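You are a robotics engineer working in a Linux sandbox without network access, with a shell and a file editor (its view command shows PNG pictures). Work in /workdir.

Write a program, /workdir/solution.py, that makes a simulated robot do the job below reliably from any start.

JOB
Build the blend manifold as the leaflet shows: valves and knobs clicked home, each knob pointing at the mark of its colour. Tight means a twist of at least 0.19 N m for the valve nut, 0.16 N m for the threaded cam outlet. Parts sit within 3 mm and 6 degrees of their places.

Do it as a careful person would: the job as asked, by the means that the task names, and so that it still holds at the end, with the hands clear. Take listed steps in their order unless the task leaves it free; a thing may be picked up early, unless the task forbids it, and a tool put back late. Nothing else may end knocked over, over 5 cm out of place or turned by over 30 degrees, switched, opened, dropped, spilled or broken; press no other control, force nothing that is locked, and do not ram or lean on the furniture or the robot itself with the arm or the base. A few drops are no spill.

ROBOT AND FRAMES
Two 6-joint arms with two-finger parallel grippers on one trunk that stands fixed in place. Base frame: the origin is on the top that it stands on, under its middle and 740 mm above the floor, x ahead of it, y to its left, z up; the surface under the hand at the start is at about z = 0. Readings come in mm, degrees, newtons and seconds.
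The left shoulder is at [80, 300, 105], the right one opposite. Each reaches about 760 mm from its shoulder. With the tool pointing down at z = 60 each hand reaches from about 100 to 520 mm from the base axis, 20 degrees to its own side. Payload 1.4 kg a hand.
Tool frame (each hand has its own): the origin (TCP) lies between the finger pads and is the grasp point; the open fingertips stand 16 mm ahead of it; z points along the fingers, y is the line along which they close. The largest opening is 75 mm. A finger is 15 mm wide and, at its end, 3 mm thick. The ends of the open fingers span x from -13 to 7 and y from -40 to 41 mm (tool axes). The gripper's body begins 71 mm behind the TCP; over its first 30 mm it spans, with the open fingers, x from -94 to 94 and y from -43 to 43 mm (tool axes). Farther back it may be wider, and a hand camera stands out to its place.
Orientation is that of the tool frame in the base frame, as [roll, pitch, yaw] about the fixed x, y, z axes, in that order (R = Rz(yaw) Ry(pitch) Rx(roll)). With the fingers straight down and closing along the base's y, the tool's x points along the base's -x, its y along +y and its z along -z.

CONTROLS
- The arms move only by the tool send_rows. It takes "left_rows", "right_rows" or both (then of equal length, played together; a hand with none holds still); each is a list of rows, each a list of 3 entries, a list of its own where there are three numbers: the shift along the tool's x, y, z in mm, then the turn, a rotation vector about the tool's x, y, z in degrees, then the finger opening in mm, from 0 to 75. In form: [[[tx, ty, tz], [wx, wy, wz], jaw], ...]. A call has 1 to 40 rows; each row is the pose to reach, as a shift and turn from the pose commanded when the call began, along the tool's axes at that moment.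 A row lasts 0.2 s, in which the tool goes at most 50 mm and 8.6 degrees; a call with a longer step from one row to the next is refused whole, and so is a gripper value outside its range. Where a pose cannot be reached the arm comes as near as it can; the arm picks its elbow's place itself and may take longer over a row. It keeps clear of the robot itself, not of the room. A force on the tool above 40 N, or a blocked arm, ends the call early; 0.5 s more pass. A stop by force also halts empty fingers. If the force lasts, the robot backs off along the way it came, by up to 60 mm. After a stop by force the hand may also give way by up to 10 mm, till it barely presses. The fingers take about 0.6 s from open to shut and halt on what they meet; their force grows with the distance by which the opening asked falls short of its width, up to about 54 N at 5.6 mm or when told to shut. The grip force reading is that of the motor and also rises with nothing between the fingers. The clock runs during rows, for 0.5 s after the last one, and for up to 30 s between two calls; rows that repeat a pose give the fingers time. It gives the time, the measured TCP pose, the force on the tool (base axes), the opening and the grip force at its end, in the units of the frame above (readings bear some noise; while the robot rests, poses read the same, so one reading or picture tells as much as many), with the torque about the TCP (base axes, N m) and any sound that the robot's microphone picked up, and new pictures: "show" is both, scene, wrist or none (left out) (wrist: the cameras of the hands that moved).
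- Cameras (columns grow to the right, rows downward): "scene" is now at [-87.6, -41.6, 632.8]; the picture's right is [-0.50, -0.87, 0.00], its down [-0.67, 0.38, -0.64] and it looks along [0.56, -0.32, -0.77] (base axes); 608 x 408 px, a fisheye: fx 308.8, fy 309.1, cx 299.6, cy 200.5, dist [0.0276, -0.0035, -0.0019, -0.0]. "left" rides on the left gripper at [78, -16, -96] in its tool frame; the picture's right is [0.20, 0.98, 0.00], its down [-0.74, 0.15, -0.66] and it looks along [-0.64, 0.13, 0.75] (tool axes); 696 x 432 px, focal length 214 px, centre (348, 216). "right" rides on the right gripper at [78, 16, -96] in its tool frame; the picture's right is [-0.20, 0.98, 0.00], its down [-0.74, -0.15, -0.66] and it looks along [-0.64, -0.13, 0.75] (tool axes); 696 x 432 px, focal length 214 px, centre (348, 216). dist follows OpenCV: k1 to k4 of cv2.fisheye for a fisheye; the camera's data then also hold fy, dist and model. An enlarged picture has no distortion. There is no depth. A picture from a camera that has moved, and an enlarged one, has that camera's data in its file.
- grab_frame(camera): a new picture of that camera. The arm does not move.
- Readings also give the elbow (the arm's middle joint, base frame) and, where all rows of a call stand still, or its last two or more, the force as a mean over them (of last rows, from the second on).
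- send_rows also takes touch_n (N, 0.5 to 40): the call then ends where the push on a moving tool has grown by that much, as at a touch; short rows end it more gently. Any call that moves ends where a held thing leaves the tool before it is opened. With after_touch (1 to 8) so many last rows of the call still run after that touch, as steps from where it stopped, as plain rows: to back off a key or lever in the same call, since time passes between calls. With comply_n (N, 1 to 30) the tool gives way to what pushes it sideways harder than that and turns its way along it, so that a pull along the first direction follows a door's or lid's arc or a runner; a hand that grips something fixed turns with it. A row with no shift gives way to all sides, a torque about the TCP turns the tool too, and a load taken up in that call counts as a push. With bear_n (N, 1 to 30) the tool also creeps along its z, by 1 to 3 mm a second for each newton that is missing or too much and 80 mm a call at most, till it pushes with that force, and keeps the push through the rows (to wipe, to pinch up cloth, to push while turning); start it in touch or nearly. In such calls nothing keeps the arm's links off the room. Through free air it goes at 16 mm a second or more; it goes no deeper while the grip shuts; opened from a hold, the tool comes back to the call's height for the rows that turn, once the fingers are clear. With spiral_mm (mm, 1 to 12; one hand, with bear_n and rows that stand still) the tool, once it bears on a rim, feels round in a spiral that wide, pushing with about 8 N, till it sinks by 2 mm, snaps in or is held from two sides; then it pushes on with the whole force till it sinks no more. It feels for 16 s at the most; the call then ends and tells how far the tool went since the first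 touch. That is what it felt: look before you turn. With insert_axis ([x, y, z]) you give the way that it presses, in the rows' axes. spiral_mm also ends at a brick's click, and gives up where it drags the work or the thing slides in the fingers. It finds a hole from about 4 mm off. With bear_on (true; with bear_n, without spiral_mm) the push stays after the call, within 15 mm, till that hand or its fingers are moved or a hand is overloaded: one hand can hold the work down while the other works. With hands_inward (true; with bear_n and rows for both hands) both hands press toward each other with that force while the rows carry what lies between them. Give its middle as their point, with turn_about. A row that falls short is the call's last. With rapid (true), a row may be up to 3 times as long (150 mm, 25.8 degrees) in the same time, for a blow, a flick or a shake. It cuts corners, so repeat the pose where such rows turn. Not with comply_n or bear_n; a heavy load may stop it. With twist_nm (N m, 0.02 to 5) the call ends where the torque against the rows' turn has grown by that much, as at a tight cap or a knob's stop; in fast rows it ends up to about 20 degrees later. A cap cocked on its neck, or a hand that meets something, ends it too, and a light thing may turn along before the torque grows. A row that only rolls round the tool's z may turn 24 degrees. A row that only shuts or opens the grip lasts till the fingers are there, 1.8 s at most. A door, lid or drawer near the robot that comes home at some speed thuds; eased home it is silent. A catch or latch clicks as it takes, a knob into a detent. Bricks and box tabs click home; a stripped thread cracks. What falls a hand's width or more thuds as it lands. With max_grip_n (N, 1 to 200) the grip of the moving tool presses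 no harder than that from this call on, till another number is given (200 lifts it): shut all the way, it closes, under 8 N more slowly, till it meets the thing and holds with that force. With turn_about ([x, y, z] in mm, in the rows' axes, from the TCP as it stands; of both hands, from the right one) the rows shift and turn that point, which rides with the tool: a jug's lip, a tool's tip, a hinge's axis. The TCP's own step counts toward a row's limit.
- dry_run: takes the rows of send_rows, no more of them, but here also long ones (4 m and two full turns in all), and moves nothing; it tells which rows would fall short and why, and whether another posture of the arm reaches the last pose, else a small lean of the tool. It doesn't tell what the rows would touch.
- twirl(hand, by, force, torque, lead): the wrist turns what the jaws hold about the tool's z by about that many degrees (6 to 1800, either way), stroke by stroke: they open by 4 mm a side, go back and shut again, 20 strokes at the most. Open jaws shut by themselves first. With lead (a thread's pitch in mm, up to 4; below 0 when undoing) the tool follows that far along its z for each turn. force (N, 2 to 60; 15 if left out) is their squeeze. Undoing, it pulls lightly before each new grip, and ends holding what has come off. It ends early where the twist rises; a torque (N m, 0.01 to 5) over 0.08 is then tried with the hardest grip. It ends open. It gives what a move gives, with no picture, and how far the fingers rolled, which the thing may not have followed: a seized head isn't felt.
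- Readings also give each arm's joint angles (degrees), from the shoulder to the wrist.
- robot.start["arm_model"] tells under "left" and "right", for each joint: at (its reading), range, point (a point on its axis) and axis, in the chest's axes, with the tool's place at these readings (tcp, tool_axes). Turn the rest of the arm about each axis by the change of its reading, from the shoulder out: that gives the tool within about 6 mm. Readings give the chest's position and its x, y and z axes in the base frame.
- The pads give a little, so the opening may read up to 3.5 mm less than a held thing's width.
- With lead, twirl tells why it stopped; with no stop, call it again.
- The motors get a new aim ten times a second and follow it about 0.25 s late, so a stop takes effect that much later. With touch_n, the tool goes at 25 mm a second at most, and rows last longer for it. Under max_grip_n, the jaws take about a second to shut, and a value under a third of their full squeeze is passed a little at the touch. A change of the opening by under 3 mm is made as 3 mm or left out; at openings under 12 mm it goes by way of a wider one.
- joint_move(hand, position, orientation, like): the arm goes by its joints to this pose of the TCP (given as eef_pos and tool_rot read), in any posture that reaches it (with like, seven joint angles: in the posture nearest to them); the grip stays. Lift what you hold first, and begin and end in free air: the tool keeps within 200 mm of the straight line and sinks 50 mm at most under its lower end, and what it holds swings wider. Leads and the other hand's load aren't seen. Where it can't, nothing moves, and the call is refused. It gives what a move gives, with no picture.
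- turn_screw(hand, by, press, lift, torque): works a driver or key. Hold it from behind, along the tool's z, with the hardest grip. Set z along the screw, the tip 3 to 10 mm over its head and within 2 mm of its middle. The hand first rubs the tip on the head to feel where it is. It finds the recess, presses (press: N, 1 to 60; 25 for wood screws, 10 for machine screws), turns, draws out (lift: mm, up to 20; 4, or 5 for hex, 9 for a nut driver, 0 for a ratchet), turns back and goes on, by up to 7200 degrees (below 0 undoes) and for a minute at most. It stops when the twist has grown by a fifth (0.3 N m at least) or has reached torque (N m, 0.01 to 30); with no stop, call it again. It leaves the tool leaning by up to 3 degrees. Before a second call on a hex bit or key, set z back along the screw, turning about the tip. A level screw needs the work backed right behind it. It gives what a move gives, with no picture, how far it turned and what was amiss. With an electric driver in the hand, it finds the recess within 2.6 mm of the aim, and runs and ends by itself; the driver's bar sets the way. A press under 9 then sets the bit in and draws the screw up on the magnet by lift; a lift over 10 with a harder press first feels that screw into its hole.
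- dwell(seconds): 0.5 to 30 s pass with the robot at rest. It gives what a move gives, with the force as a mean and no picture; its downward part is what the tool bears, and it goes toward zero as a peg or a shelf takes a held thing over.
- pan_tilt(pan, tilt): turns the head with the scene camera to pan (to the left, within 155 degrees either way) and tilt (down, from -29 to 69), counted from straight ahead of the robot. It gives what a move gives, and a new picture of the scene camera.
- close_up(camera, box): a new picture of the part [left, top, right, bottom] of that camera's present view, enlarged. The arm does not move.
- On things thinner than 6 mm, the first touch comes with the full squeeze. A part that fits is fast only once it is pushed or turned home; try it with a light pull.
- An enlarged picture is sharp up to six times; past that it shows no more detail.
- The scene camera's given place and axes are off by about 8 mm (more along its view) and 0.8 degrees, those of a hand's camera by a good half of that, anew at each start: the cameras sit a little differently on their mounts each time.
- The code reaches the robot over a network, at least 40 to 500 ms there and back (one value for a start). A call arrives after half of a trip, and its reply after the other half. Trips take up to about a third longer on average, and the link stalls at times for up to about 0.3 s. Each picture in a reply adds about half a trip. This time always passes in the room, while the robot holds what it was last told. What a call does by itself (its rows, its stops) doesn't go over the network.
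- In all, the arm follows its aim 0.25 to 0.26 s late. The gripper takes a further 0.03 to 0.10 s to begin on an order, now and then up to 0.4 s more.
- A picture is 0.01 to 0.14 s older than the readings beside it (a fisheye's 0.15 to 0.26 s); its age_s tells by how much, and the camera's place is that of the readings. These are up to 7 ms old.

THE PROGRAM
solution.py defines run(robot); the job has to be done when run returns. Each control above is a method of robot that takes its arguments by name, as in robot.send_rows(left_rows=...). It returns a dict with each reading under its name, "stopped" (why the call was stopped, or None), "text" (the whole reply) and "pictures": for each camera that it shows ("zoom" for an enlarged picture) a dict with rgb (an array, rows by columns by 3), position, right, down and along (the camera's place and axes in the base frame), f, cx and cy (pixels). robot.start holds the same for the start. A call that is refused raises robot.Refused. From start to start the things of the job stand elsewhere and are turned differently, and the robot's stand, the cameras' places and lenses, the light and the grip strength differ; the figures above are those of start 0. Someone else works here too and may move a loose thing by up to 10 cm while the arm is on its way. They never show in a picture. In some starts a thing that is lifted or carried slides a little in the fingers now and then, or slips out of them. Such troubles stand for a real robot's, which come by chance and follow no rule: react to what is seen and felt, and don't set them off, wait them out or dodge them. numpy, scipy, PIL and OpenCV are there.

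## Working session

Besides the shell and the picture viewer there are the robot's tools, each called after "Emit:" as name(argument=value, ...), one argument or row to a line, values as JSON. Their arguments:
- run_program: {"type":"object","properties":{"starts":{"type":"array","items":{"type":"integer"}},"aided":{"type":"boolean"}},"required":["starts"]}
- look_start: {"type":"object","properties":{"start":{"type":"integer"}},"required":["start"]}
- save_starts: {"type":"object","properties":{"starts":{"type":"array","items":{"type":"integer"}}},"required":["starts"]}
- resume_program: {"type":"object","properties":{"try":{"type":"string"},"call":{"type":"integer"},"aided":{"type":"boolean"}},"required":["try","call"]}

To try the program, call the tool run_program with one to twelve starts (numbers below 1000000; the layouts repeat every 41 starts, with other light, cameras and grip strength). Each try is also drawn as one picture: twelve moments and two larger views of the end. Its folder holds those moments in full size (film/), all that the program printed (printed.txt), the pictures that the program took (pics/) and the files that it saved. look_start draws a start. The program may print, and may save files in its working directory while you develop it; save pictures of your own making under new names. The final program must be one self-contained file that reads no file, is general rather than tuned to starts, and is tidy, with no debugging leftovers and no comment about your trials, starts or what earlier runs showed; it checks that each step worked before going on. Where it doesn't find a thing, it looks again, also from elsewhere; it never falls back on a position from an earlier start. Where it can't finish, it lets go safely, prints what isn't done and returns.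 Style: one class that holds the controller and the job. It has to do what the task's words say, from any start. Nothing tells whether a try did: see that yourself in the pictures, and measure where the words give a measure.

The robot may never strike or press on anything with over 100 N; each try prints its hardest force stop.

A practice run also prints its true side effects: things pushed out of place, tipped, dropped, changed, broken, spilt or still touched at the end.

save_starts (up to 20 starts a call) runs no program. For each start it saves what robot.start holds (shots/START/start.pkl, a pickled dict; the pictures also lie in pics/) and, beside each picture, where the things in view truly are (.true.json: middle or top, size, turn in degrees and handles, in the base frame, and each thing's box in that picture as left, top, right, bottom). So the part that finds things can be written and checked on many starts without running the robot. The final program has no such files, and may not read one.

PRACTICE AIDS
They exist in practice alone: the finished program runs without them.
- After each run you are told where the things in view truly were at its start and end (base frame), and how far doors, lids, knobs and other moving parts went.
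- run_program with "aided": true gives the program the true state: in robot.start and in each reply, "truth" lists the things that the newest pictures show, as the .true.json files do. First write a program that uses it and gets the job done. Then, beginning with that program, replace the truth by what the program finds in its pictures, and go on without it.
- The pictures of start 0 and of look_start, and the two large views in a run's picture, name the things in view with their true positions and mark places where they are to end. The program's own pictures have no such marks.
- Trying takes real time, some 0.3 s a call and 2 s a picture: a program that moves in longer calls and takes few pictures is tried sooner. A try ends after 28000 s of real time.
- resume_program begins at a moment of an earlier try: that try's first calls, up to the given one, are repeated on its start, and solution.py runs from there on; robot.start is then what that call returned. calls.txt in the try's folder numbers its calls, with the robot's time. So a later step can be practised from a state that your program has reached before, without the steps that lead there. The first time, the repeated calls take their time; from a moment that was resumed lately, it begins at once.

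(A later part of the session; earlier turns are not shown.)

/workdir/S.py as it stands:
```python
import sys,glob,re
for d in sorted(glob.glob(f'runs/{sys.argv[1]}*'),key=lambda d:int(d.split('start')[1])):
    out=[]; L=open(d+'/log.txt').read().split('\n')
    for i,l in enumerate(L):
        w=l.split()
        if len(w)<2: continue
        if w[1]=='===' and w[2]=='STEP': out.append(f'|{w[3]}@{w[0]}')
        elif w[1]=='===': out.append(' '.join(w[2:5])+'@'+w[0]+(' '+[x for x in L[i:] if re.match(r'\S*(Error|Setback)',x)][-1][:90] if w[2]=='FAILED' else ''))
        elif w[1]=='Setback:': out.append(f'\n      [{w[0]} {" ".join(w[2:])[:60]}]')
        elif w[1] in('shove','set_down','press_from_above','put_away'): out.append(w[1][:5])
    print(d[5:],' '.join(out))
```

```bash
cd /workdir && ls && wc -l p[0-9].py && cat build.sh && cat stub_job.txt && cat devrun.py && python S.py 040
```

```text
D.npy
L.py
L.sh
S.py
__pycache__
a.txt
b.txt
bak5
blend.py
build.sh
cal.pkl
cal2.pkl
dev.py
devrun.py
ed.py
m1.png
m2.png
mech.py
mem.txt
mont.py
p1.py
p1_old.py.txt
p2.py
p3.py
p4.py
p5.py
p6.py
parts.pkl
pics
refac.py
refac2.py
resume.txt
runs
sets.pkl
shots
show.py
solution.py
start0
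stub_job.txt
t1.py
t10.py
t11.py
t12.py
t13.py
t14.py
t15.py
t16.py
t17.py
t18.py
t19.py
t2.py
t20.py
t21.py
t22.py
t23.py
t24.py
t25.py
t26.py
t27.py
t28.py
t29.py
t3.py
t30.py
t31.py
t32.py
t33.py
t34.py
t35.py
t36.py
t37.py
t38.py
t39.py
t4.py
t40.py
t5.py
t6.py
t7.py
t8.py
t9.py
v1.py
vt.py
vw.py
  315 p1.py
  204 p2.py
  122 p3.py
  137 p4.py
  492 p5.py
  478 p6.py
 1748 total
cd /workdir; cat p[0-9].py > blend.py
import os; os.environ["OPENBLAS_NUM_THREADS"]="1"
import sys; sys.path.insert(0,'/workdir')
from devrun import *
def run(robot): blend.ATTEMPTS=4; job(robot,13)
"""dev-only tracing wrapper round blend.py"""
import blend, numpy as np, cv2, time, pickle, traceback, os, functools, glob
from blend import *
np.set_printoptions(precision=1,suppress=True,linewidth=200)
class G: f=None; b=None; n=0; calls=0; depth=0; truth={}; t0=time.time(); fits=[]
def log(*a): print(f'{G.calls:4d}','  '*G.depth,*a,file=G.f,flush=True)
def P(T): return f'{T[:3,3].round(1)} t{tilt_of(T):.0f} h{heading_of(T[:3,2]) if 8<tilt_of(T)<172 else heading_of(T[:3,0]):.0f}'
def brief(x):
    if isinstance(x,np.ndarray): return P(x) if x.shape==(4,4) else str(x.round(1)) if x.size<8 else f'<{x.shape}>'
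    if isinstance(x,Record) and hasattr(x,'root'): return x.name
    if isinstance(x,Record): return '{'+' '.join(f'{k}={brief(v)}' for k,v in vars(x).items() if k in('kind','pose','hand','cost','stage','name','hold'))+'}'
    if isinstance(x,float): return f'{x:.2f}'
    if isinstance(x,(list,tuple)): return '['+' '.join(map(brief,x[:4]))+']'
    return str(x)[:160]
def overlay(view,hidden,model,poses,solids,name):
    im=(np.clip((view.rgb/255.)**.7,0,1)*255).astype(np.uint8)[:,:,::-1].copy(); im[hidden]=(im[hidden]*.7+np.array([50,0,50])).astype(np.uint8)
    for pose,col in zip(poses,((255,200,0),(0,0,255))):
        for u in project(view,carried(pose,outline(view,model,pose,solids)[0])): cv2.circle(im,tuple(int(np.clip(v+.5,-9999,9999)) for v in u),1,col,-1)
    cv2.putText(im,name,(4,16),0,.55,(0,255,255),1); cv2.imwrite(f'fits/{name.split()[0]}.jpg',im)
QUIET={'call','read','read_joints','true_joints','joints_to_ask','joints','tool','push','is_holding','send','run_joints','run_line','asked','obstacles','camera_pose','look','zoom','look_from_head','covered','clutter','level_at','viewpoints','doubt','sight','calibrate','take_turn','tool_costs','grip_costs','seat_pose','glide','shift','stages','__init__','held_pose','travel','manifold_sides','lookouts','ease','rise','tool_for','nearest_hand','twist','seat','best_grip','awkwardness','insist','sits_right','shut_on','approach','park','tuck','set_jaw','table_margin'}
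def trace(name,fn):
    @functools.wraps(fn)
    def w(s,*a,**k):
        log(name,*map(brief,a)); G.depth+=1
        try: r=fn(s,*a,**k)
        except Setback as e:
            if not getattr(e,'told',0): log('SETBACK',e); e.told=1
            raise
        finally: G.depth-=1
        if r is not None: log(' ->',brief(r))
        if name=='examine': log('   ratio',getattr(s,'note',None))
        if name in('observe',): log('   loose',' '.join(f'{p.kind}{p.pose[:3,3].round().astype(int)}' for p in s.loose).replace('  ',' '))
        if name in('calibrate_arm',): log('   man',P(s.manifold),*[f'\n        {c.name} {np.array2string(c.errors.ravel(),precision=2)}' for c in s.cameras])
        return r
    return w
def install():
    if getattr(blend,'_traced',0): return
    blend._traced=1; B=ManifoldBuilder
    for n,fn in list(vars(B).items()):
        if callable(fn) and n not in QUIET: setattr(B,n,trace(n,fn))
    call=B.call
    def c(s,control,**k):
        G.calls+=1; r=call(s,control,**k)
        for t in r.get('truth') or []: G.truth[t['name'],tuple(t['centre'])]=t
        if control=='send_rows':
            h='left' if 'left_rows' in k else 'right'; H=s.hands[h=='right']; T=s.tool(H); known=('time_s','left_','right_','chest','head pan','left joints','right joints','truth','stopped','stops so')
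            ex=[l[:90] for l in r['text'].split('\n') if l and not l.startswith(known)]
            log('.',h[0],len(k[h+'_rows']),{a:b for a,b in k.items() if 'rows' not in a} or '',T[:3,3].round(1),f't{180-tilt_of(T):.0f} r{s.read_joints(H)[5]:.0f}','F',r[h+'_contact_force'],'Tz',r[h+'_torque'][2],'w',r[h+'_width'],(r['stopped'] or '')[:70],ex or '')
        return r
    B.call=c
    fe=blend.fit_edges
    def f(view,hidden,model,pose,spread,reach=3,with_solids=True,pivot=None):
        r=fe(view,hidden,model,pose,spread,reach,with_solids,pivot)
        import sys; who=sys._getframe(1); fr=who.f_code.co_name
        if fr=='match_part' and not who.f_locals['closely']: return r
        G.n+=1; kind=[k for k,m in PARTS.items() if m is model] or ['man' if model is MANIFOLD else 'other']
        name=f'{G.calls:04d}_{G.n}_{kind[0]} {fr} s{r.support:.2f}'; overlay(view,hidden,model,(pose,r.pose),with_solids,name)
        log('fit',name,'n',r.hits,P(r.pose),'d',(r.pose[:3,3]-pose[:3,3]).round(1),offset(inverse(pose)@r.pose)[3:].round(1)); return r
    blend.fit_edges=f
def start(robot):
    G.f=open('log.txt','w'); G.calls=G.n=G.depth=0; G.truth={}; G.t0=time.time(); os.makedirs('fits',exist_ok=True); install()
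    if robot.start['time_s']>0:
        d,G.calls=open('/workdir/resume.txt').read().split(); G.calls=int(G.calls)
        b=ManifoldBuilder.__new__(ManifoldBuilder); load(b,glob.glob(f'/workdir/runs/{d}/state_*_{G.calls}.pkl')[0]); b.robot=robot; return b
    return ManifoldBuilder(robot)
def save(b,name): pickle.dump({k:v for k,v in vars(b).items() if k!='robot'},open(name,'wb'))
def load(b,name): vars(b).update(pickle.load(open(name,'rb')))
def job(robot,last=13):
    b=start(robot); blend.print=log
    try:
        if robot.start['time_s']==0: b.insist(b.prepare)
        for n in range(len(b.seated),last):
            save(b,f'state_{n}_{G.calls}.pkl'); log('=== STEP',n,STEPS[n],'t',b.reading['time_s'],'real',round(time.time()-G.t0)); b.insist(b.attempt,n)
        save(b,f'state_{last}_{G.calls}.pkl'); b.park(b.hand); log('=== DONE real',round(time.time()-G.t0),'cpu',round(time.process_time()),'rss',__import__('resource').getrusage(0).ru_maxrss//1000)
        if last==13: b.look_from_head(b.manifold[:3,3],190)
    except Exception: log('=== FAILED',traceback.format_exc())
040_start1 |0@94 |1@117 |2@143 shove 
      [146 there is no way to take the ball to its seat.] |3@190 press |4@234 set_d 
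      [250 the valve slipped in the fingers.] set_d 
      [291 the valve slipped in the fingers.] shove set_d press |5@376 
      [443 no valve is to be seen.] 
      [513 no valve is to be seen.] 
      [583 no valve is to be seen.] 
      [654 no valve is to be seen.] FAILED Traceback (most@656 blend.Setback: a step has failed again and again
040_start2 |0@92 |1@119 |2@150 |3@176 press |4@218 press |5@265 press |6@307 |7@402 |8@504 |9@616 |10@644 |11@673 |12@698 DONE real 1441@824
040_start3 |0@91 |1@120 |2@150 |3@178 set_d press |4@238 
      [261 there is no clear way.] |5@293 set_d 
      [304 there is no clear way.] put_a set_d press |6@374 |7@480 |8@624 |9@717 |10@747 |11@774 |12@803 set_d DONE real 1872@983
040_start4 |0@94 |1@120 |2@142 shove shove 
      [167 there is no way to take the ball to its seat.] shove 
      [196 there is no way to take the ball to its seat.] shove 
      [211 there is no way to take the ball to its seat.] shove 
      [260 there is no way to take the ball to its seat.] FAILED Traceback (most@262 blend.Setback: a step has failed again and again
040_start9 |0@95 |1@118 |2@147 |3@168 |4@202 
      [211 the valve is no longer where it was.] 
      [243 the fingers did not shut on the valve.] press |5@281 
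      [305 the valve does not sit right.] shove 
      [333 there is no way to take the valve to its seat.] shove 
      [341 there is no way to take the valve to its seat.] shove 
      [366 there is no way to take the valve to its seat.] FAILED Traceback (most@368 blend.Setback: a step has failed again and again
040_start15 |0@93 |1@117 |2@143 |3@167 press |4@210 
      [227 the valve slipped in the fingers.] set_d press |5@313 shove shove 
      [327 there is no way to take the valve to its seat.] shove 
      [357 there is no way to take the valve to its seat.] shove 
      [373 there is no way to take the valve to its seat.] shove 
      [402 there is no way to take the valve to its seat.] FAILED Traceback (most@404 blend.Setback: a step has failed again and again
```

```bash
cd /workdir && cat p1.py p4.py
```

```text
"""Builds the blend manifold: check balls, valves, nuts, knobs and the outlet.

Lengths are in mm, angles in degrees, poses are 4 x 4 matrices in the base frame.
Things are found by fitting their shapes to pictures. The arms are calibrated on the manifold and the board.
"""
from contextlib import suppress
from functools import lru_cache
from types import SimpleNamespace as Record

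import cv2
import numpy as np
from scipy.optimize import approx_fprime
from scipy.spatial import ConvexHull
from scipy.spatial.transform import Rotation

# ---------------------------------------------------------------- geometry

UP = np.array([0.0, 0.0, 1.0])


def frame(place=(0, 0, 0), turn=(0, 0, 0)):
    """The pose with this origin and rotation vector."""
    pose = np.eye(4)
    pose[:3, :3] = cv2.Rodrigues(np.radians(np.array(turn, float)))[0]
    pose[:3, 3] = place
    return pose


def turned(axis, angles):
    """Turns about the axis "x", "y" or "z", for one angle or a stack of them."""
    first, second = {"x": (1, 2), "y": (2, 0), "z": (0, 1)}[axis]
    poses = np.tile(np.eye(4), np.shape(angles) + (1, 1))
    poses[..., first, first] = poses[..., second, second] = np.cos(np.radians(angles))
    poses[..., second, first] = np.sin(np.radians(angles))
    poses[..., first, second] = -poses[..., second, first]
    return poses


def inverse(pose):
    return np.linalg.inv(pose)


def offset(pose):
    """Origin and rotation vector of a pose, as six numbers."""
    return np.concatenate([pose[..., :3, 3], Rotation.from_matrix(pose[..., :3, :3]).as_rotvec(degrees=True)], -1)


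def carried(pose, points):
    """Points of the pose's own frame, given in the frame that it stands in."""
    origin = pose[..., :3, 3] if np.ndim(points) == 1 else pose[..., None, :3, 3]
    return np.asarray(points, float) @ np.swapaxes(pose[..., :3, :3], -1, -2) + origin


def shifted(pose, shift):
    result = pose.copy()
    result[..., :3, 3] += shift
    return result


def nudged(pose, step):
    """The pose after a shift and a turn about its own origin, both along the base axes."""
    result = frame(turn=step[3:]) @ pose
    result[:3, 3] = pose[:3, 3] + step[:3]
    return result


def posed(place, heading=0, tilt=0):
    """Pose of a thing whose z leans by tilt toward heading."""
    return frame(place) @ turned("z", heading) @ turned("y", tilt)


def tilt_of(pose):
    return np.degrees(np.arccos(np.clip(pose[..., 2, 2], -1, 1)))


def heading_of(vector):
    return np.degrees(np.arctan2(vector[1], vector[0]))


def wrapped(angle):
    return (angle + 180) % 360 - 180


def distance(a, b):
    return float(np.linalg.norm(np.asarray(a) - b))


# ---------------------------------------------------------------- shapes

def circle(radius, z, centre=(0, 0), count=32):
    angle = np.arange(count) * 2 * np.pi / count
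    return np.c_[centre[0] + radius * np.cos(angle), centre[1] + radius * np.sin(angle), np.full(count, float(z))]


def piece(colour, points):
    """The convex hull of these points, in one colour."""
    return Record(colour=colour, points=np.array(points, float))


def lathe(colour, *profile, centre=(0, 0), count=32):
    """A convex solid of revolution from (radius, z) pairs."""
    return piece(colour, np.vstack([circle(radius, z, centre, count) for radius, z in profile]))


def prism(colour, corners, zs):
    return piece(colour, [(x, y, z) for x, y in corners for z in zs])


def block(colour, xs, ys, zs):
    return prism(colour, [(x, y) for x in xs for y in ys], zs)


def shape(solids, prints=()):
    """Solids, and prints: flat pieces that lie on their tops or undersides."""
    return Record(solids=list(solids), prints=list(prints), points=np.vstack([solid.points for solid in solids]))


def skin(solids, spacing):
    """Points spread over the edges of these solids."""
    points = []
    for solid in solids:
        for triangle in solid.points[ConvexHull(solid.points).simplices]:
            for start, end in zip(triangle, np.roll(triangle, 1, 0)):
                points.append(np.linspace(start, end, int(distance(start, end) / spacing) + 2))
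    points = np.vstack(points)
    return points[np.unique(np.round(points / spacing), axis=0, return_index=True)[1]]


def knob_shape(colour):
    return shape([lathe(colour, (16, -9.5), (16, 7.8), (14.5, 9.5)),
                  prism(colour, [(24.7, 0), (11.6, 7.4), (11.6, -7.4)], (-9.5, 9.5))],
                 [block("any", (2, 21), (-1.3, 1.3), (9.8,)), lathe("any", (4.2, -9.5))])


COLOURS = ("blue", "yellow", "green")
LATITUDES = np.radians(np.arange(-84, 85, 12))
PARTS = {
    "ball": shape([lathe("white", *zip(8 * np.cos(LATITUDES), 8 * np.sin(LATITUDES)))]),
    "valve": shape([lathe("white", (8.7, -22.5), (9.9, -21.3), (9.9, -8.5)),
                    lathe("white", (14, -8.5), (14, -4.7)),
                    lathe("white", (8.7, -4.7), (8.7, 9.5), (7.7, 10.5)),
                    lathe("brass", (3.9, 10.5), (3.9, 21.5), (3, 22.5))]),
    "nut": shape([lathe("black", (21.1, -9), (21.1, 8), (20.3, 9))], [lathe("any", (9.6, 9)), lathe("any", (15.5, -9))]),
    "outlet": shape([lathe("black", (8.3, -25), (9.8, -23.6), (9.8, -12.6)),
                     lathe("black", (15.2, -12.6), (15.2, -2)),
                     lathe("black", (11.8, -2), (11.8, 6.3)),
                     lathe("black", (9.5, 6.3), (9.5, 16.2)),
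                     lathe("black", (11.8, 16.2), (11.8, 22.8), (10.5, 25))],
                    [lathe("any", (7, 25)), lathe("any", (7, -25))]),
    **{colour: knob_shape(colour) for colour in COLOURS},
}

# How a part can rest on a level top: the tilt of its axis and the height of its middle.
RESTS = {"ball": ((0, 8),), "valve": ((90, 14), (0, 22.5), (110, 11.5), (72, 16)), "outlet": ((96, 14), (0, 25)),
         "nut": ((0, 9),), **{colour: ((0, 9.5),) for colour in COLOURS}}
STAGING_RESTS = {"valve": ((0, 22.5), (72, 16))}
TUMBLED = {"nut": ((90, 21), (180, 9)), **{colour: ((90, 16), (180, 9.5)) for colour in COLOURS}}
KINDS_OF_COLOUR = {"white": ("ball", "valve"), "black": ("nut", "outlet"), **{colour: (colour,) for colour in COLOURS}}

# The manifold's frame lies on the table; x points away from the marks, y toward the blue bore.
BLOCK_TOP, BOSS_TOP = 46.0, 61.5
BORES = (112.5, 37.5, -37.5)
OUTLET_HOLE = -110.2
MANIFOLD = shape(
    [block("white", (-56, 56), (-168, 178), (0, 5)), block("grey", (-45.1, 45.1), (-142.9, 152.3), (4, BLOCK_TOP))]
    + [lathe("grey", (15.5, BLOCK_TOP), (15.5, BOSS_TOP), centre=(0, y)) for y in BORES]
    + [block("black", (45, 78), (y - 7, y + 7), (18, 34)) for y in BORES],
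    [block("grey", (-45.1, 45.1), (-142.9, 152.3), (BLOCK_TOP,))]
    + [prism(colour, [(-24.5, y), (-42.9, y + 15.4), (-42.9, y - 15.4)], (BLOCK_TOP,))
       for colour, y in zip(COLOURS, BORES)]
    + [lathe("hole", (10.37, BOSS_TOP - 1.7), centre=(0, y)) for y in BORES]
    + [lathe("hole", (10.26, BLOCK_TOP), centre=(0, OUTLET_HOLE))])
# Where each part goes, in the leaflet's order: its kind and its place along the manifold.
STEPS = ([(kind, y) for kind in ("ball", "valve", "nut") for y in BORES]
         + list(zip(COLOURS, BORES)) + [("outlet", OUTLET_HOLE)])
# Heights of a part's middle on the manifold: clear of all, just over the rim, set on its seat, and home.
HEIGHTS = {kind: Record(look=clear + 25, clear=clear, near=near, set_on=set_on, home=home, low=set_on if kind == "ball" else home)
           for kind, (clear, near, set_on, home) in {
               "ball": (78, 78, 69.5, 34), "valve": (91, 91, 81.5, 70), "nut": (108, 81, 66, 60),
               "outlet": (78, 78, 64, 59), **dict.fromkeys(COLOURS, (109, 108, 90, 90))}.items()}
CLICKING, THREADED = ("valve", *COLOURS), ("nut", "outlet")
PITCH, THREAD, OVERRUN = 2.0, 1080, 500

BOARD_TOP = 8.8
SOCKETS = [((x, pitch * n), outer, inner, top)
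           for x, pitch, outer, inner, top in ((28.2, 56, 13.7, 10.6, 17), (-29.9, 48, 8.7, 5.4, 14.2)) for n in (-1, 0, 1)]
BOARD = shape([block("grey", (-52, 52), (-78, 78), (0, BOARD_TOP))]
              + [lathe("grey", (outer, BOARD_TOP), (outer, top), centre=centre) for centre, outer, _, top in SOCKETS],
              [block("grey", (-51.6, 51.6), (-77.5, 77.5), (BOARD_TOP,))]
              + [lathe("any", (radius, top), centre=centre) for centre, *radii, top in SOCKETS for radius in radii])
ANCHORS = {"manifold": MANIFOLD, "board": BOARD}
# The leaflet's frame lies under the middle of its front edge; x points to its back.
LEAFLET = shape([piece("white", [(x, y, z) for x, z in ((0, 0), (132, 265), (193, 0)) for y in (-210, 210)])],
                [block("wood", (-45, 0), (-230, 230), (0,))])

# ---------------------------------------------------------------- the robot

SIDES = {"left": -1, "right": 1}
SHOULDERS = {"left": (60, 300, 105), "right": (60, -300, 105)}
JOINT_RANGE = np.array([[-148, 173], [-88, 118], [2, 175], [-88, 88], [20, 160], [-118, 118]], float)
LINKS = np.array([[0, 0, 0], [20, 0, 0], [0, 0, 264], [-60, 0, 245], [0, 0, 73.9], [0, 0, 0], [44.1, 0, 166.3]])
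LINK_MASS = (1.3, 1.0, 0.45, 0.4, 0.55)
SAG = np.array([0, 0.045, 0.04, 0.37, 0.15, 0])
PLAY = np.array([0, 0, 0, 0.11, 0.18, 0])
TUCKED = np.array([0, -10, 95, 80, 90, 0.0])
PARKED = np.array([-140, 35, 45, 80, 90, 0.0])
DOWNWARD = np.diag([-1.0, 1, -1, 1])

# A finger's sections in the tool frame: z, the x of its slanted side, and its thickness.
FINGER = ((16, -5.5, 2), (0, -18, 4.5), (-22, -38, 10), (-39, -59, 17), (-52, -90, 24), (-69, -94, 24))
PALM = [block("black", (-94, 7), (-43, 43), (-88, -69)), block("black", (-92, -70), (-15, 15), (-108, -88)),
        lathe("black", (30, -145), (30, -88), centre=(-44, 0), count=8)]
LINK_SOLIDS = (
    [lathe("black", (40, -105), (44, -40), (44, 30), count=8)],
    [block("white", (-33, 33), (-36, 36), (-33, 297))],
    [block("black", (-92, 36), (-42, 42), (-36, 70)), block("white", (-92, -28), (-32, 32), (70, 275))],
    [block("black", (-45, 45), (-35, 35), (-30, 105))],
    [block("black", (-60, 45), (-33, 33), (-33, 33))])
STAND = [lathe("black", (54, 0), (54, 46)), lathe("black", (36, 46), (36, 100)),
         piece("black", np.vstack([circle(25, 100, (-15, 0)), circle(25, 480, (-135, 0))])),
         *(block("black", (22, 98), (y - 101, y + 101), (0, 5)) for y in (-300, 300))]


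def fingers(jaw):
    return [piece("black", [(x, side * (jaw / 2 + y), z) for z, slant, thickness in sections
                            for x in (slant, 6.5) for y in (0, thickness)])
            for sections in zip(FINGER, FINGER[1:]) for side in (-1, 1)]


def camera_solids(side):
    middle = 16 * side
    return [piece("black", [(x, middle + y, z) for x, z in ((80, -127), (100, -108), (85, -91), (64, -108))
                            for y in (-17, 17)]),
            block("black", (-17, 80), (-8, 8) + np.array(middle / 2), (-131, -112))]


@lru_cache(maxsize=None)
def hand_points(side, jaw):
    """Points on the gripper in the tool frame, and the room that each of them should keep."""
    points = np.vstack([skin(fingers(jaw)[:2], 5), skin(fingers(jaw)[2:], 14), skin(PALM + camera_solids(side), 22)])
    return points, np.clip((16 - points[:, 2]) / 10, 0, 9)


FOREARM_POINTS = {2: skin([block("white", (-92, -28), (-32, 32), (150, 275))], 45),
                  3: skin(LINK_SOLIDS[3], 45), 4: skin(LINK_SOLIDS[4], 45)}
PART_POINTS = {kind: skin(model.solids, 8) for kind, model in PARTS.items()}


def link_frames(hand, joints):
    """Poses of the six links and of the tool, for one set of joint angles or a stack of them."""
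    angles = np.moveaxis(np.asarray(joints, float), -1, 0)
    side = hand.side
    turns = (turned("z", side * angles[0]), *turned("y", angles[1:4]),
             turned("x", side * (angles[4] - 90)), turned("z", side * angles[5]), np.eye(4))
    pose, frames = hand.base, []
    for link, turn in zip(LINKS, turns):
        pose = pose @ shifted(turn, link)
        frames.append(pose)
    return frames


def tool_pose(hand, joints):
    return link_frames(hand, joints)[-1]


def joints_for(hand, poses):
    """Joint angles for one tool pose or a stack of them; NaN where the arm is too short."""
    poses = inverse(hand.base) @ poses
    side, axes = hand.side, poses[..., :3, :3]
    wrist = poses[..., :3, 3] - axes @ LINKS[6]
    swing = np.arctan2(wrist[..., 1], wrist[..., 0])
    cos, sin = np.cos(swing)[..., None], np.sin(swing)[..., None]
    ahead = cos * axes[..., 0, :] + sin * axes[..., 1, :]
    across = cos * axes[..., 1, :] - sin * axes[..., 0, :]
    pitch = np.arctan2(ahead[..., 2], axes[..., 2, 2]) % (2 * np.pi)
    x = np.hypot(wrist[..., 0], wrist[..., 1]) - LINKS[1, 0] - LINKS[4, 2] * np.sin(pitch)
    z = wrist[..., 2] - LINKS[4, 2] * np.cos(pitch)
    upper, fore = LINKS[2, 2], np.linalg.norm(LINKS[3])
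    with np.errstate(invalid="ignore"):
        bend = np.arccos((x * x + z * z - upper ** 2 - fore ** 2) / (2 * upper * fore))
    shoulder = np.arctan2(x, z) - np.arctan2(fore * np.sin(bend), upper + fore * np.cos(bend))
    elbow = bend + np.arctan2(-LINKS[3, 0], LINKS[3, 2])
    return np.degrees(np.stack([side * swing, shoulder, elbow, pitch - shoulder - elbow,
                                np.pi / 2 - side * np.arcsin(np.clip(across[..., 2], -1, 1)),
                                side * np.arctan2(across[..., 0], across[..., 1])], -1))


def joint_room(joints):
    """Degrees left to the nearest joint stop; a nearly straight elbow counts as one."""
    room = np.minimum(joints - JOINT_RANGE[:, 0], JOINT_RANGE[:, 1] - joints).min(-1)
    return np.nan_to_num(np.minimum(room, (joints[..., 2] - 22) / 2), nan=-99)


def weight_torque(hand, joints):
    """Torque of the arm's own weight about each joint, in N m."""
    frames = link_frames(hand, np.nan_to_num(joints))
    origins = [pose[..., :3, 3] for pose in frames]
    forward = frames[5][..., :3, 2]
    centres = [(origins[n] + origins[n + 1]) / 2 for n in (1, 2, 3)] + [origins[4] + n * forward for n in (20, 75)]
    torque = np.zeros(np.shape(joints))
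    for joint in range(1, 5):
        axis = frames[joint][..., :3, 1] if joint < 4 else hand.side * frames[joint][..., :3, 0]
        lever = sum(mass * (centre - origins[joint]) for mass, centre in zip(LINK_MASS[joint - 1:], centres[joint - 1:]))
        torque[..., joint] = 9.81e-3 * np.cross(axis, -lever)[..., 2]
    return torque


def joint_path(hand, stations, pace=(38, 7.5)):
    """Joint angles that lead through the stations; the tool goes and turns by no more than pace in a step."""
    path = []
    for start, end in zip(stations, stations[1:]):
        poses = tool_pose(hand, np.linspace(start, end, 9))
        steps = np.linalg.norm(offset(inverse(poses[:-1]) @ poses[1:]).reshape(-1, 2, 3), axis=2)
        path.append(np.linspace(start, end, int(8 * (steps / pace).max()) + 2)[1:])
    return np.vstack(path)


# ---------------------------------------------------------------- room to move

CELL, CORNER, GRID = 2.0, np.array([-400.0, -1150.0]), (800, 1050)


def cells_of(points):
    """Row and column of the plan of the table under each point."""
    return np.clip((points[..., :2] - CORNER) / CELL + 0.5, 0, np.array(GRID) - 1).astype(int)


def plan_points():
    rows, columns = np.indices(GRID, np.float32)
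    return np.dstack([rows * CELL + CORNER[0], columns * CELL + CORNER[1], np.zeros(GRID)]).astype(np.float32)


def table_outline(views):
    """The table's top as a flat piece: the hull of the largest stretch of wood in these views."""
    points, wood = plan_points(), np.zeros(GRID, np.uint8)
    for view in views:
        wood |= cv2.remap(view.maps["wood"], project(view, points).astype(np.float32), None, cv2.INTER_LINEAR) > 0.7
    _, labels, stats, _ = cv2.connectedComponentsWithStats(cv2.erode(wood, np.ones((5, 5))))
    corners = cv2.convexHull(points[labels == np.argmax(stats[1:, 4]) + 1, :2].copy())[:, 0]
    return prism("wood", cv2.approxPolyDP(corners, 3, True)[:, 0], (0,))


def obstacle_map(things):
    """For each of some heights, how far every cell lies from the things that reach that high."""
    heights = np.zeros(GRID, np.float32)
    for top, points in sorted(((float(points[:, 2].max()), points) for points in things), key=lambda entry: entry[0]):
        fill_hull(heights, (points[:, 1::-1] - CORNER[::-1]) / CELL, top)
    levels = np.array([9.5, 17.3, 20, 29, 38, 47, 62, 70, 85, 101, 160, 215, 270, 500, 900])
    tops = [heights[(heights > low) & (heights <= high)].max(initial=0) for low, high in zip(np.r_[0, levels], levels)]
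    return [(top, CELL * (cv2.distanceTransform(np.uint8(heights <= low), cv2.DIST_L2, 5) - 1).clip(0))
            for low, top in zip(np.r_[0, levels], tops) if top > 0]


def room_at(obstacles, points):
    """Distance of each point from the table and the obstacles; below zero inside them."""
    cells = cells_of(points)
    index, room = cells[..., 0] * GRID[1] + cells[..., 1], points[..., 2].astype(np.float32)
    for top, distances in obstacles:
        aside, over = distances.take(index), points[..., 2].astype(np.float32) - top
        room = np.minimum(room, np.where(aside > 0, np.hypot(aside, over.clip(0)), over))
    return room


def room_for(obstacles, hand, joints, jaw, load=None):
    """How much room the hand, its load and the forearm have to spare at each set of joint angles."""
    frames, (points, margins) = link_frames(hand, joints), hand_points(hand.side, round(jaw))
    room = (room_at(obstacles, carried(frames[-1], points)) - margins).min(-1)
    for link, points in FOREARM_POINTS.items():
        room = np.minimum(room, room_at(obstacles, carried(frames[link], points)).min(-1) - 12)
    if load is not None:
        room = np.minimum(room, room_at(obstacles, carried(frames[-1] @ load.hold, PART_POINTS[load.kind])).min(-1))
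    return room


# ---------------------------------------------------------------- ways to hold a part

WIDTHS = {"ball": 16, "valve": 17.4, "nut": 42, "outlet": 23.6, **dict.fromkeys(COLOURS, 32)}
# How far down a part's axis the fingertips may reach, and the corners (x, z) of their pads in the tool frame.
LOWEST_PINCH = {"valve": -1.9, "outlet": 2.5, "nut": -5, **dict.fromkeys(COLOURS, -5)}
PAD = np.array([(6.5, 16), (-5.5, 16), (-18, 0), (6.5, 0)])
LEANS = {"ball": [0], "valve": range(-60, 111, 10), "outlet": range(-70, 111, 10)}
LIFT = 35
STOP_COST = 5
STEEP = 35
SHOVE = 45
ATTEMPTS = 8


def hold_of(kind, lean, depth=11, pointer=0):
    """Pose of a part in the tool frame, its axis leaning by so much from the fingers' direction."""
    reaches = (PAD[:4 if kind == "valve" else 2] - (0, 11)) @ (np.sin(np.radians(lean)), np.cos(np.radians(lean)))
    pinch = LOWEST_PINCH[kind] + reaches.max() if kind != "ball" and abs(lean) <= 110 else 0
    return frame((0, 0, depth)) @ turned("y", lean) @ turned("x", 180) @ frame((0, 0, -pinch), (0, 0, pointer))


def is_tumbled(part):
    return part.kind in TUMBLED and tilt_of(part.pose) > 45


@lru_cache(maxsize=None)
def holds_of(kind, all_round):
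    """All holds worth trying, and what speaks against each."""
    leans = range(-180, 180, 15) if all_round else LEANS.get(kind, range(-60, 61, 10))
    depths = (11, 13, 16) if kind == "ball" else (11, 13)
    pointers = (-30, -15, 0, 15, 30, 150, 180, 210) if kind in COLOURS else (0,)
    choices = [(lean, depth, pointer) for lean in leans for depth in depths for pointer in pointers]
    costs = [0.2 * (depth - 11) ** 2 + abs(np.sin(np.radians(pointer))) + (abs(pointer) > 90)
             + abs(lean) / 30 * (kind in TUMBLED and not all_round) for lean, depth, pointer in choices]
    return np.array([hold_of(kind, *choice) for choice in choices]), np.array(costs)


def spins_of(kind):
    """The turns that leave a part looking the same."""
    spins = turned("z", [0] if kind in COLOURS else np.arange(0, 360, 15))
    if kind == "ball":
        spins = (spins[:, None] @ turned("y", np.arange(-48, 49, 12))).reshape(-1, 4, 4)
    return spins


def backed_off(tools, length):
    """The tool raised as steeply as it can be without a finger passing through what lies between the two."""
    closing = tools[..., :3, 1]
    way = UP - closing * closing[..., 2:]
    return shifted(tools, length * way / (np.linalg.norm(way, axis=-1, keepdims=True) + 1e-9))


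def grips_at(obstacles, hand, kind, pose, holds, lift=LIFT):
    """For each hold of a part in this pose: the best tool pose, how wide to open there, and what speaks against it."""
    tools = pose @ spins_of(kind) @ inverse(holds)[:, None]
    joints, tilts = joints_for(hand, tools), 180 - tilt_of(tools)
    reach = np.minimum(joint_room(joints), joint_room(joints_for(hand, backed_off(tools, lift))))
    slopes = np.degrees(np.arcsin(abs(tools[..., 2, 1]).clip(0, 1)))
    costs = (14 - reach).clip(0) / 5 + (tilts / 35) ** 2 + slopes / 8
    costs[(reach < 3) | (slopes > 35) | (tilts > 80)] = np.inf
    jaws = np.full(costs.shape, WIDTHS[kind])
    for gap, allowance in ((0, -1), (4.5, -1), (9, 1.5)):
        keep = np.isfinite(costs)
        room = room_for(obstacles, hand, joints[keep], WIDTHS[kind] + 2 * gap)
        costs[keep] += np.where(room > allowance, (3 - room).clip(0) / 3, np.inf if allowance < 0 else 1.5)
        jaws[keep] = np.where(room > allowance, WIDTHS[kind] + 2 * gap, jaws[keep])
    best = np.arange(len(holds)), np.argmin(costs, axis=1)
    return Record(tools=tools[best], jaws=jaws[best], costs=costs[best])


def lined_up(kind, pose, goal):
    """The pose at the goal that a part in this pose reaches with the least turn."""
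    if kind in COLOURS:
        return goal
    axis = np.zeros(3) if kind == "ball" else np.cross(pose[:3, 2], goal[:3, 2])
    sine = np.linalg.norm(axis)
    turn = axis / (sine + 1e-12) * np.degrees(np.arctan2(sine, pose[:3, 2] @ goal[:3, 2]))
    return nudged(pose, np.r_[goal[:3, 3] - pose[:3, 3], turn])
```

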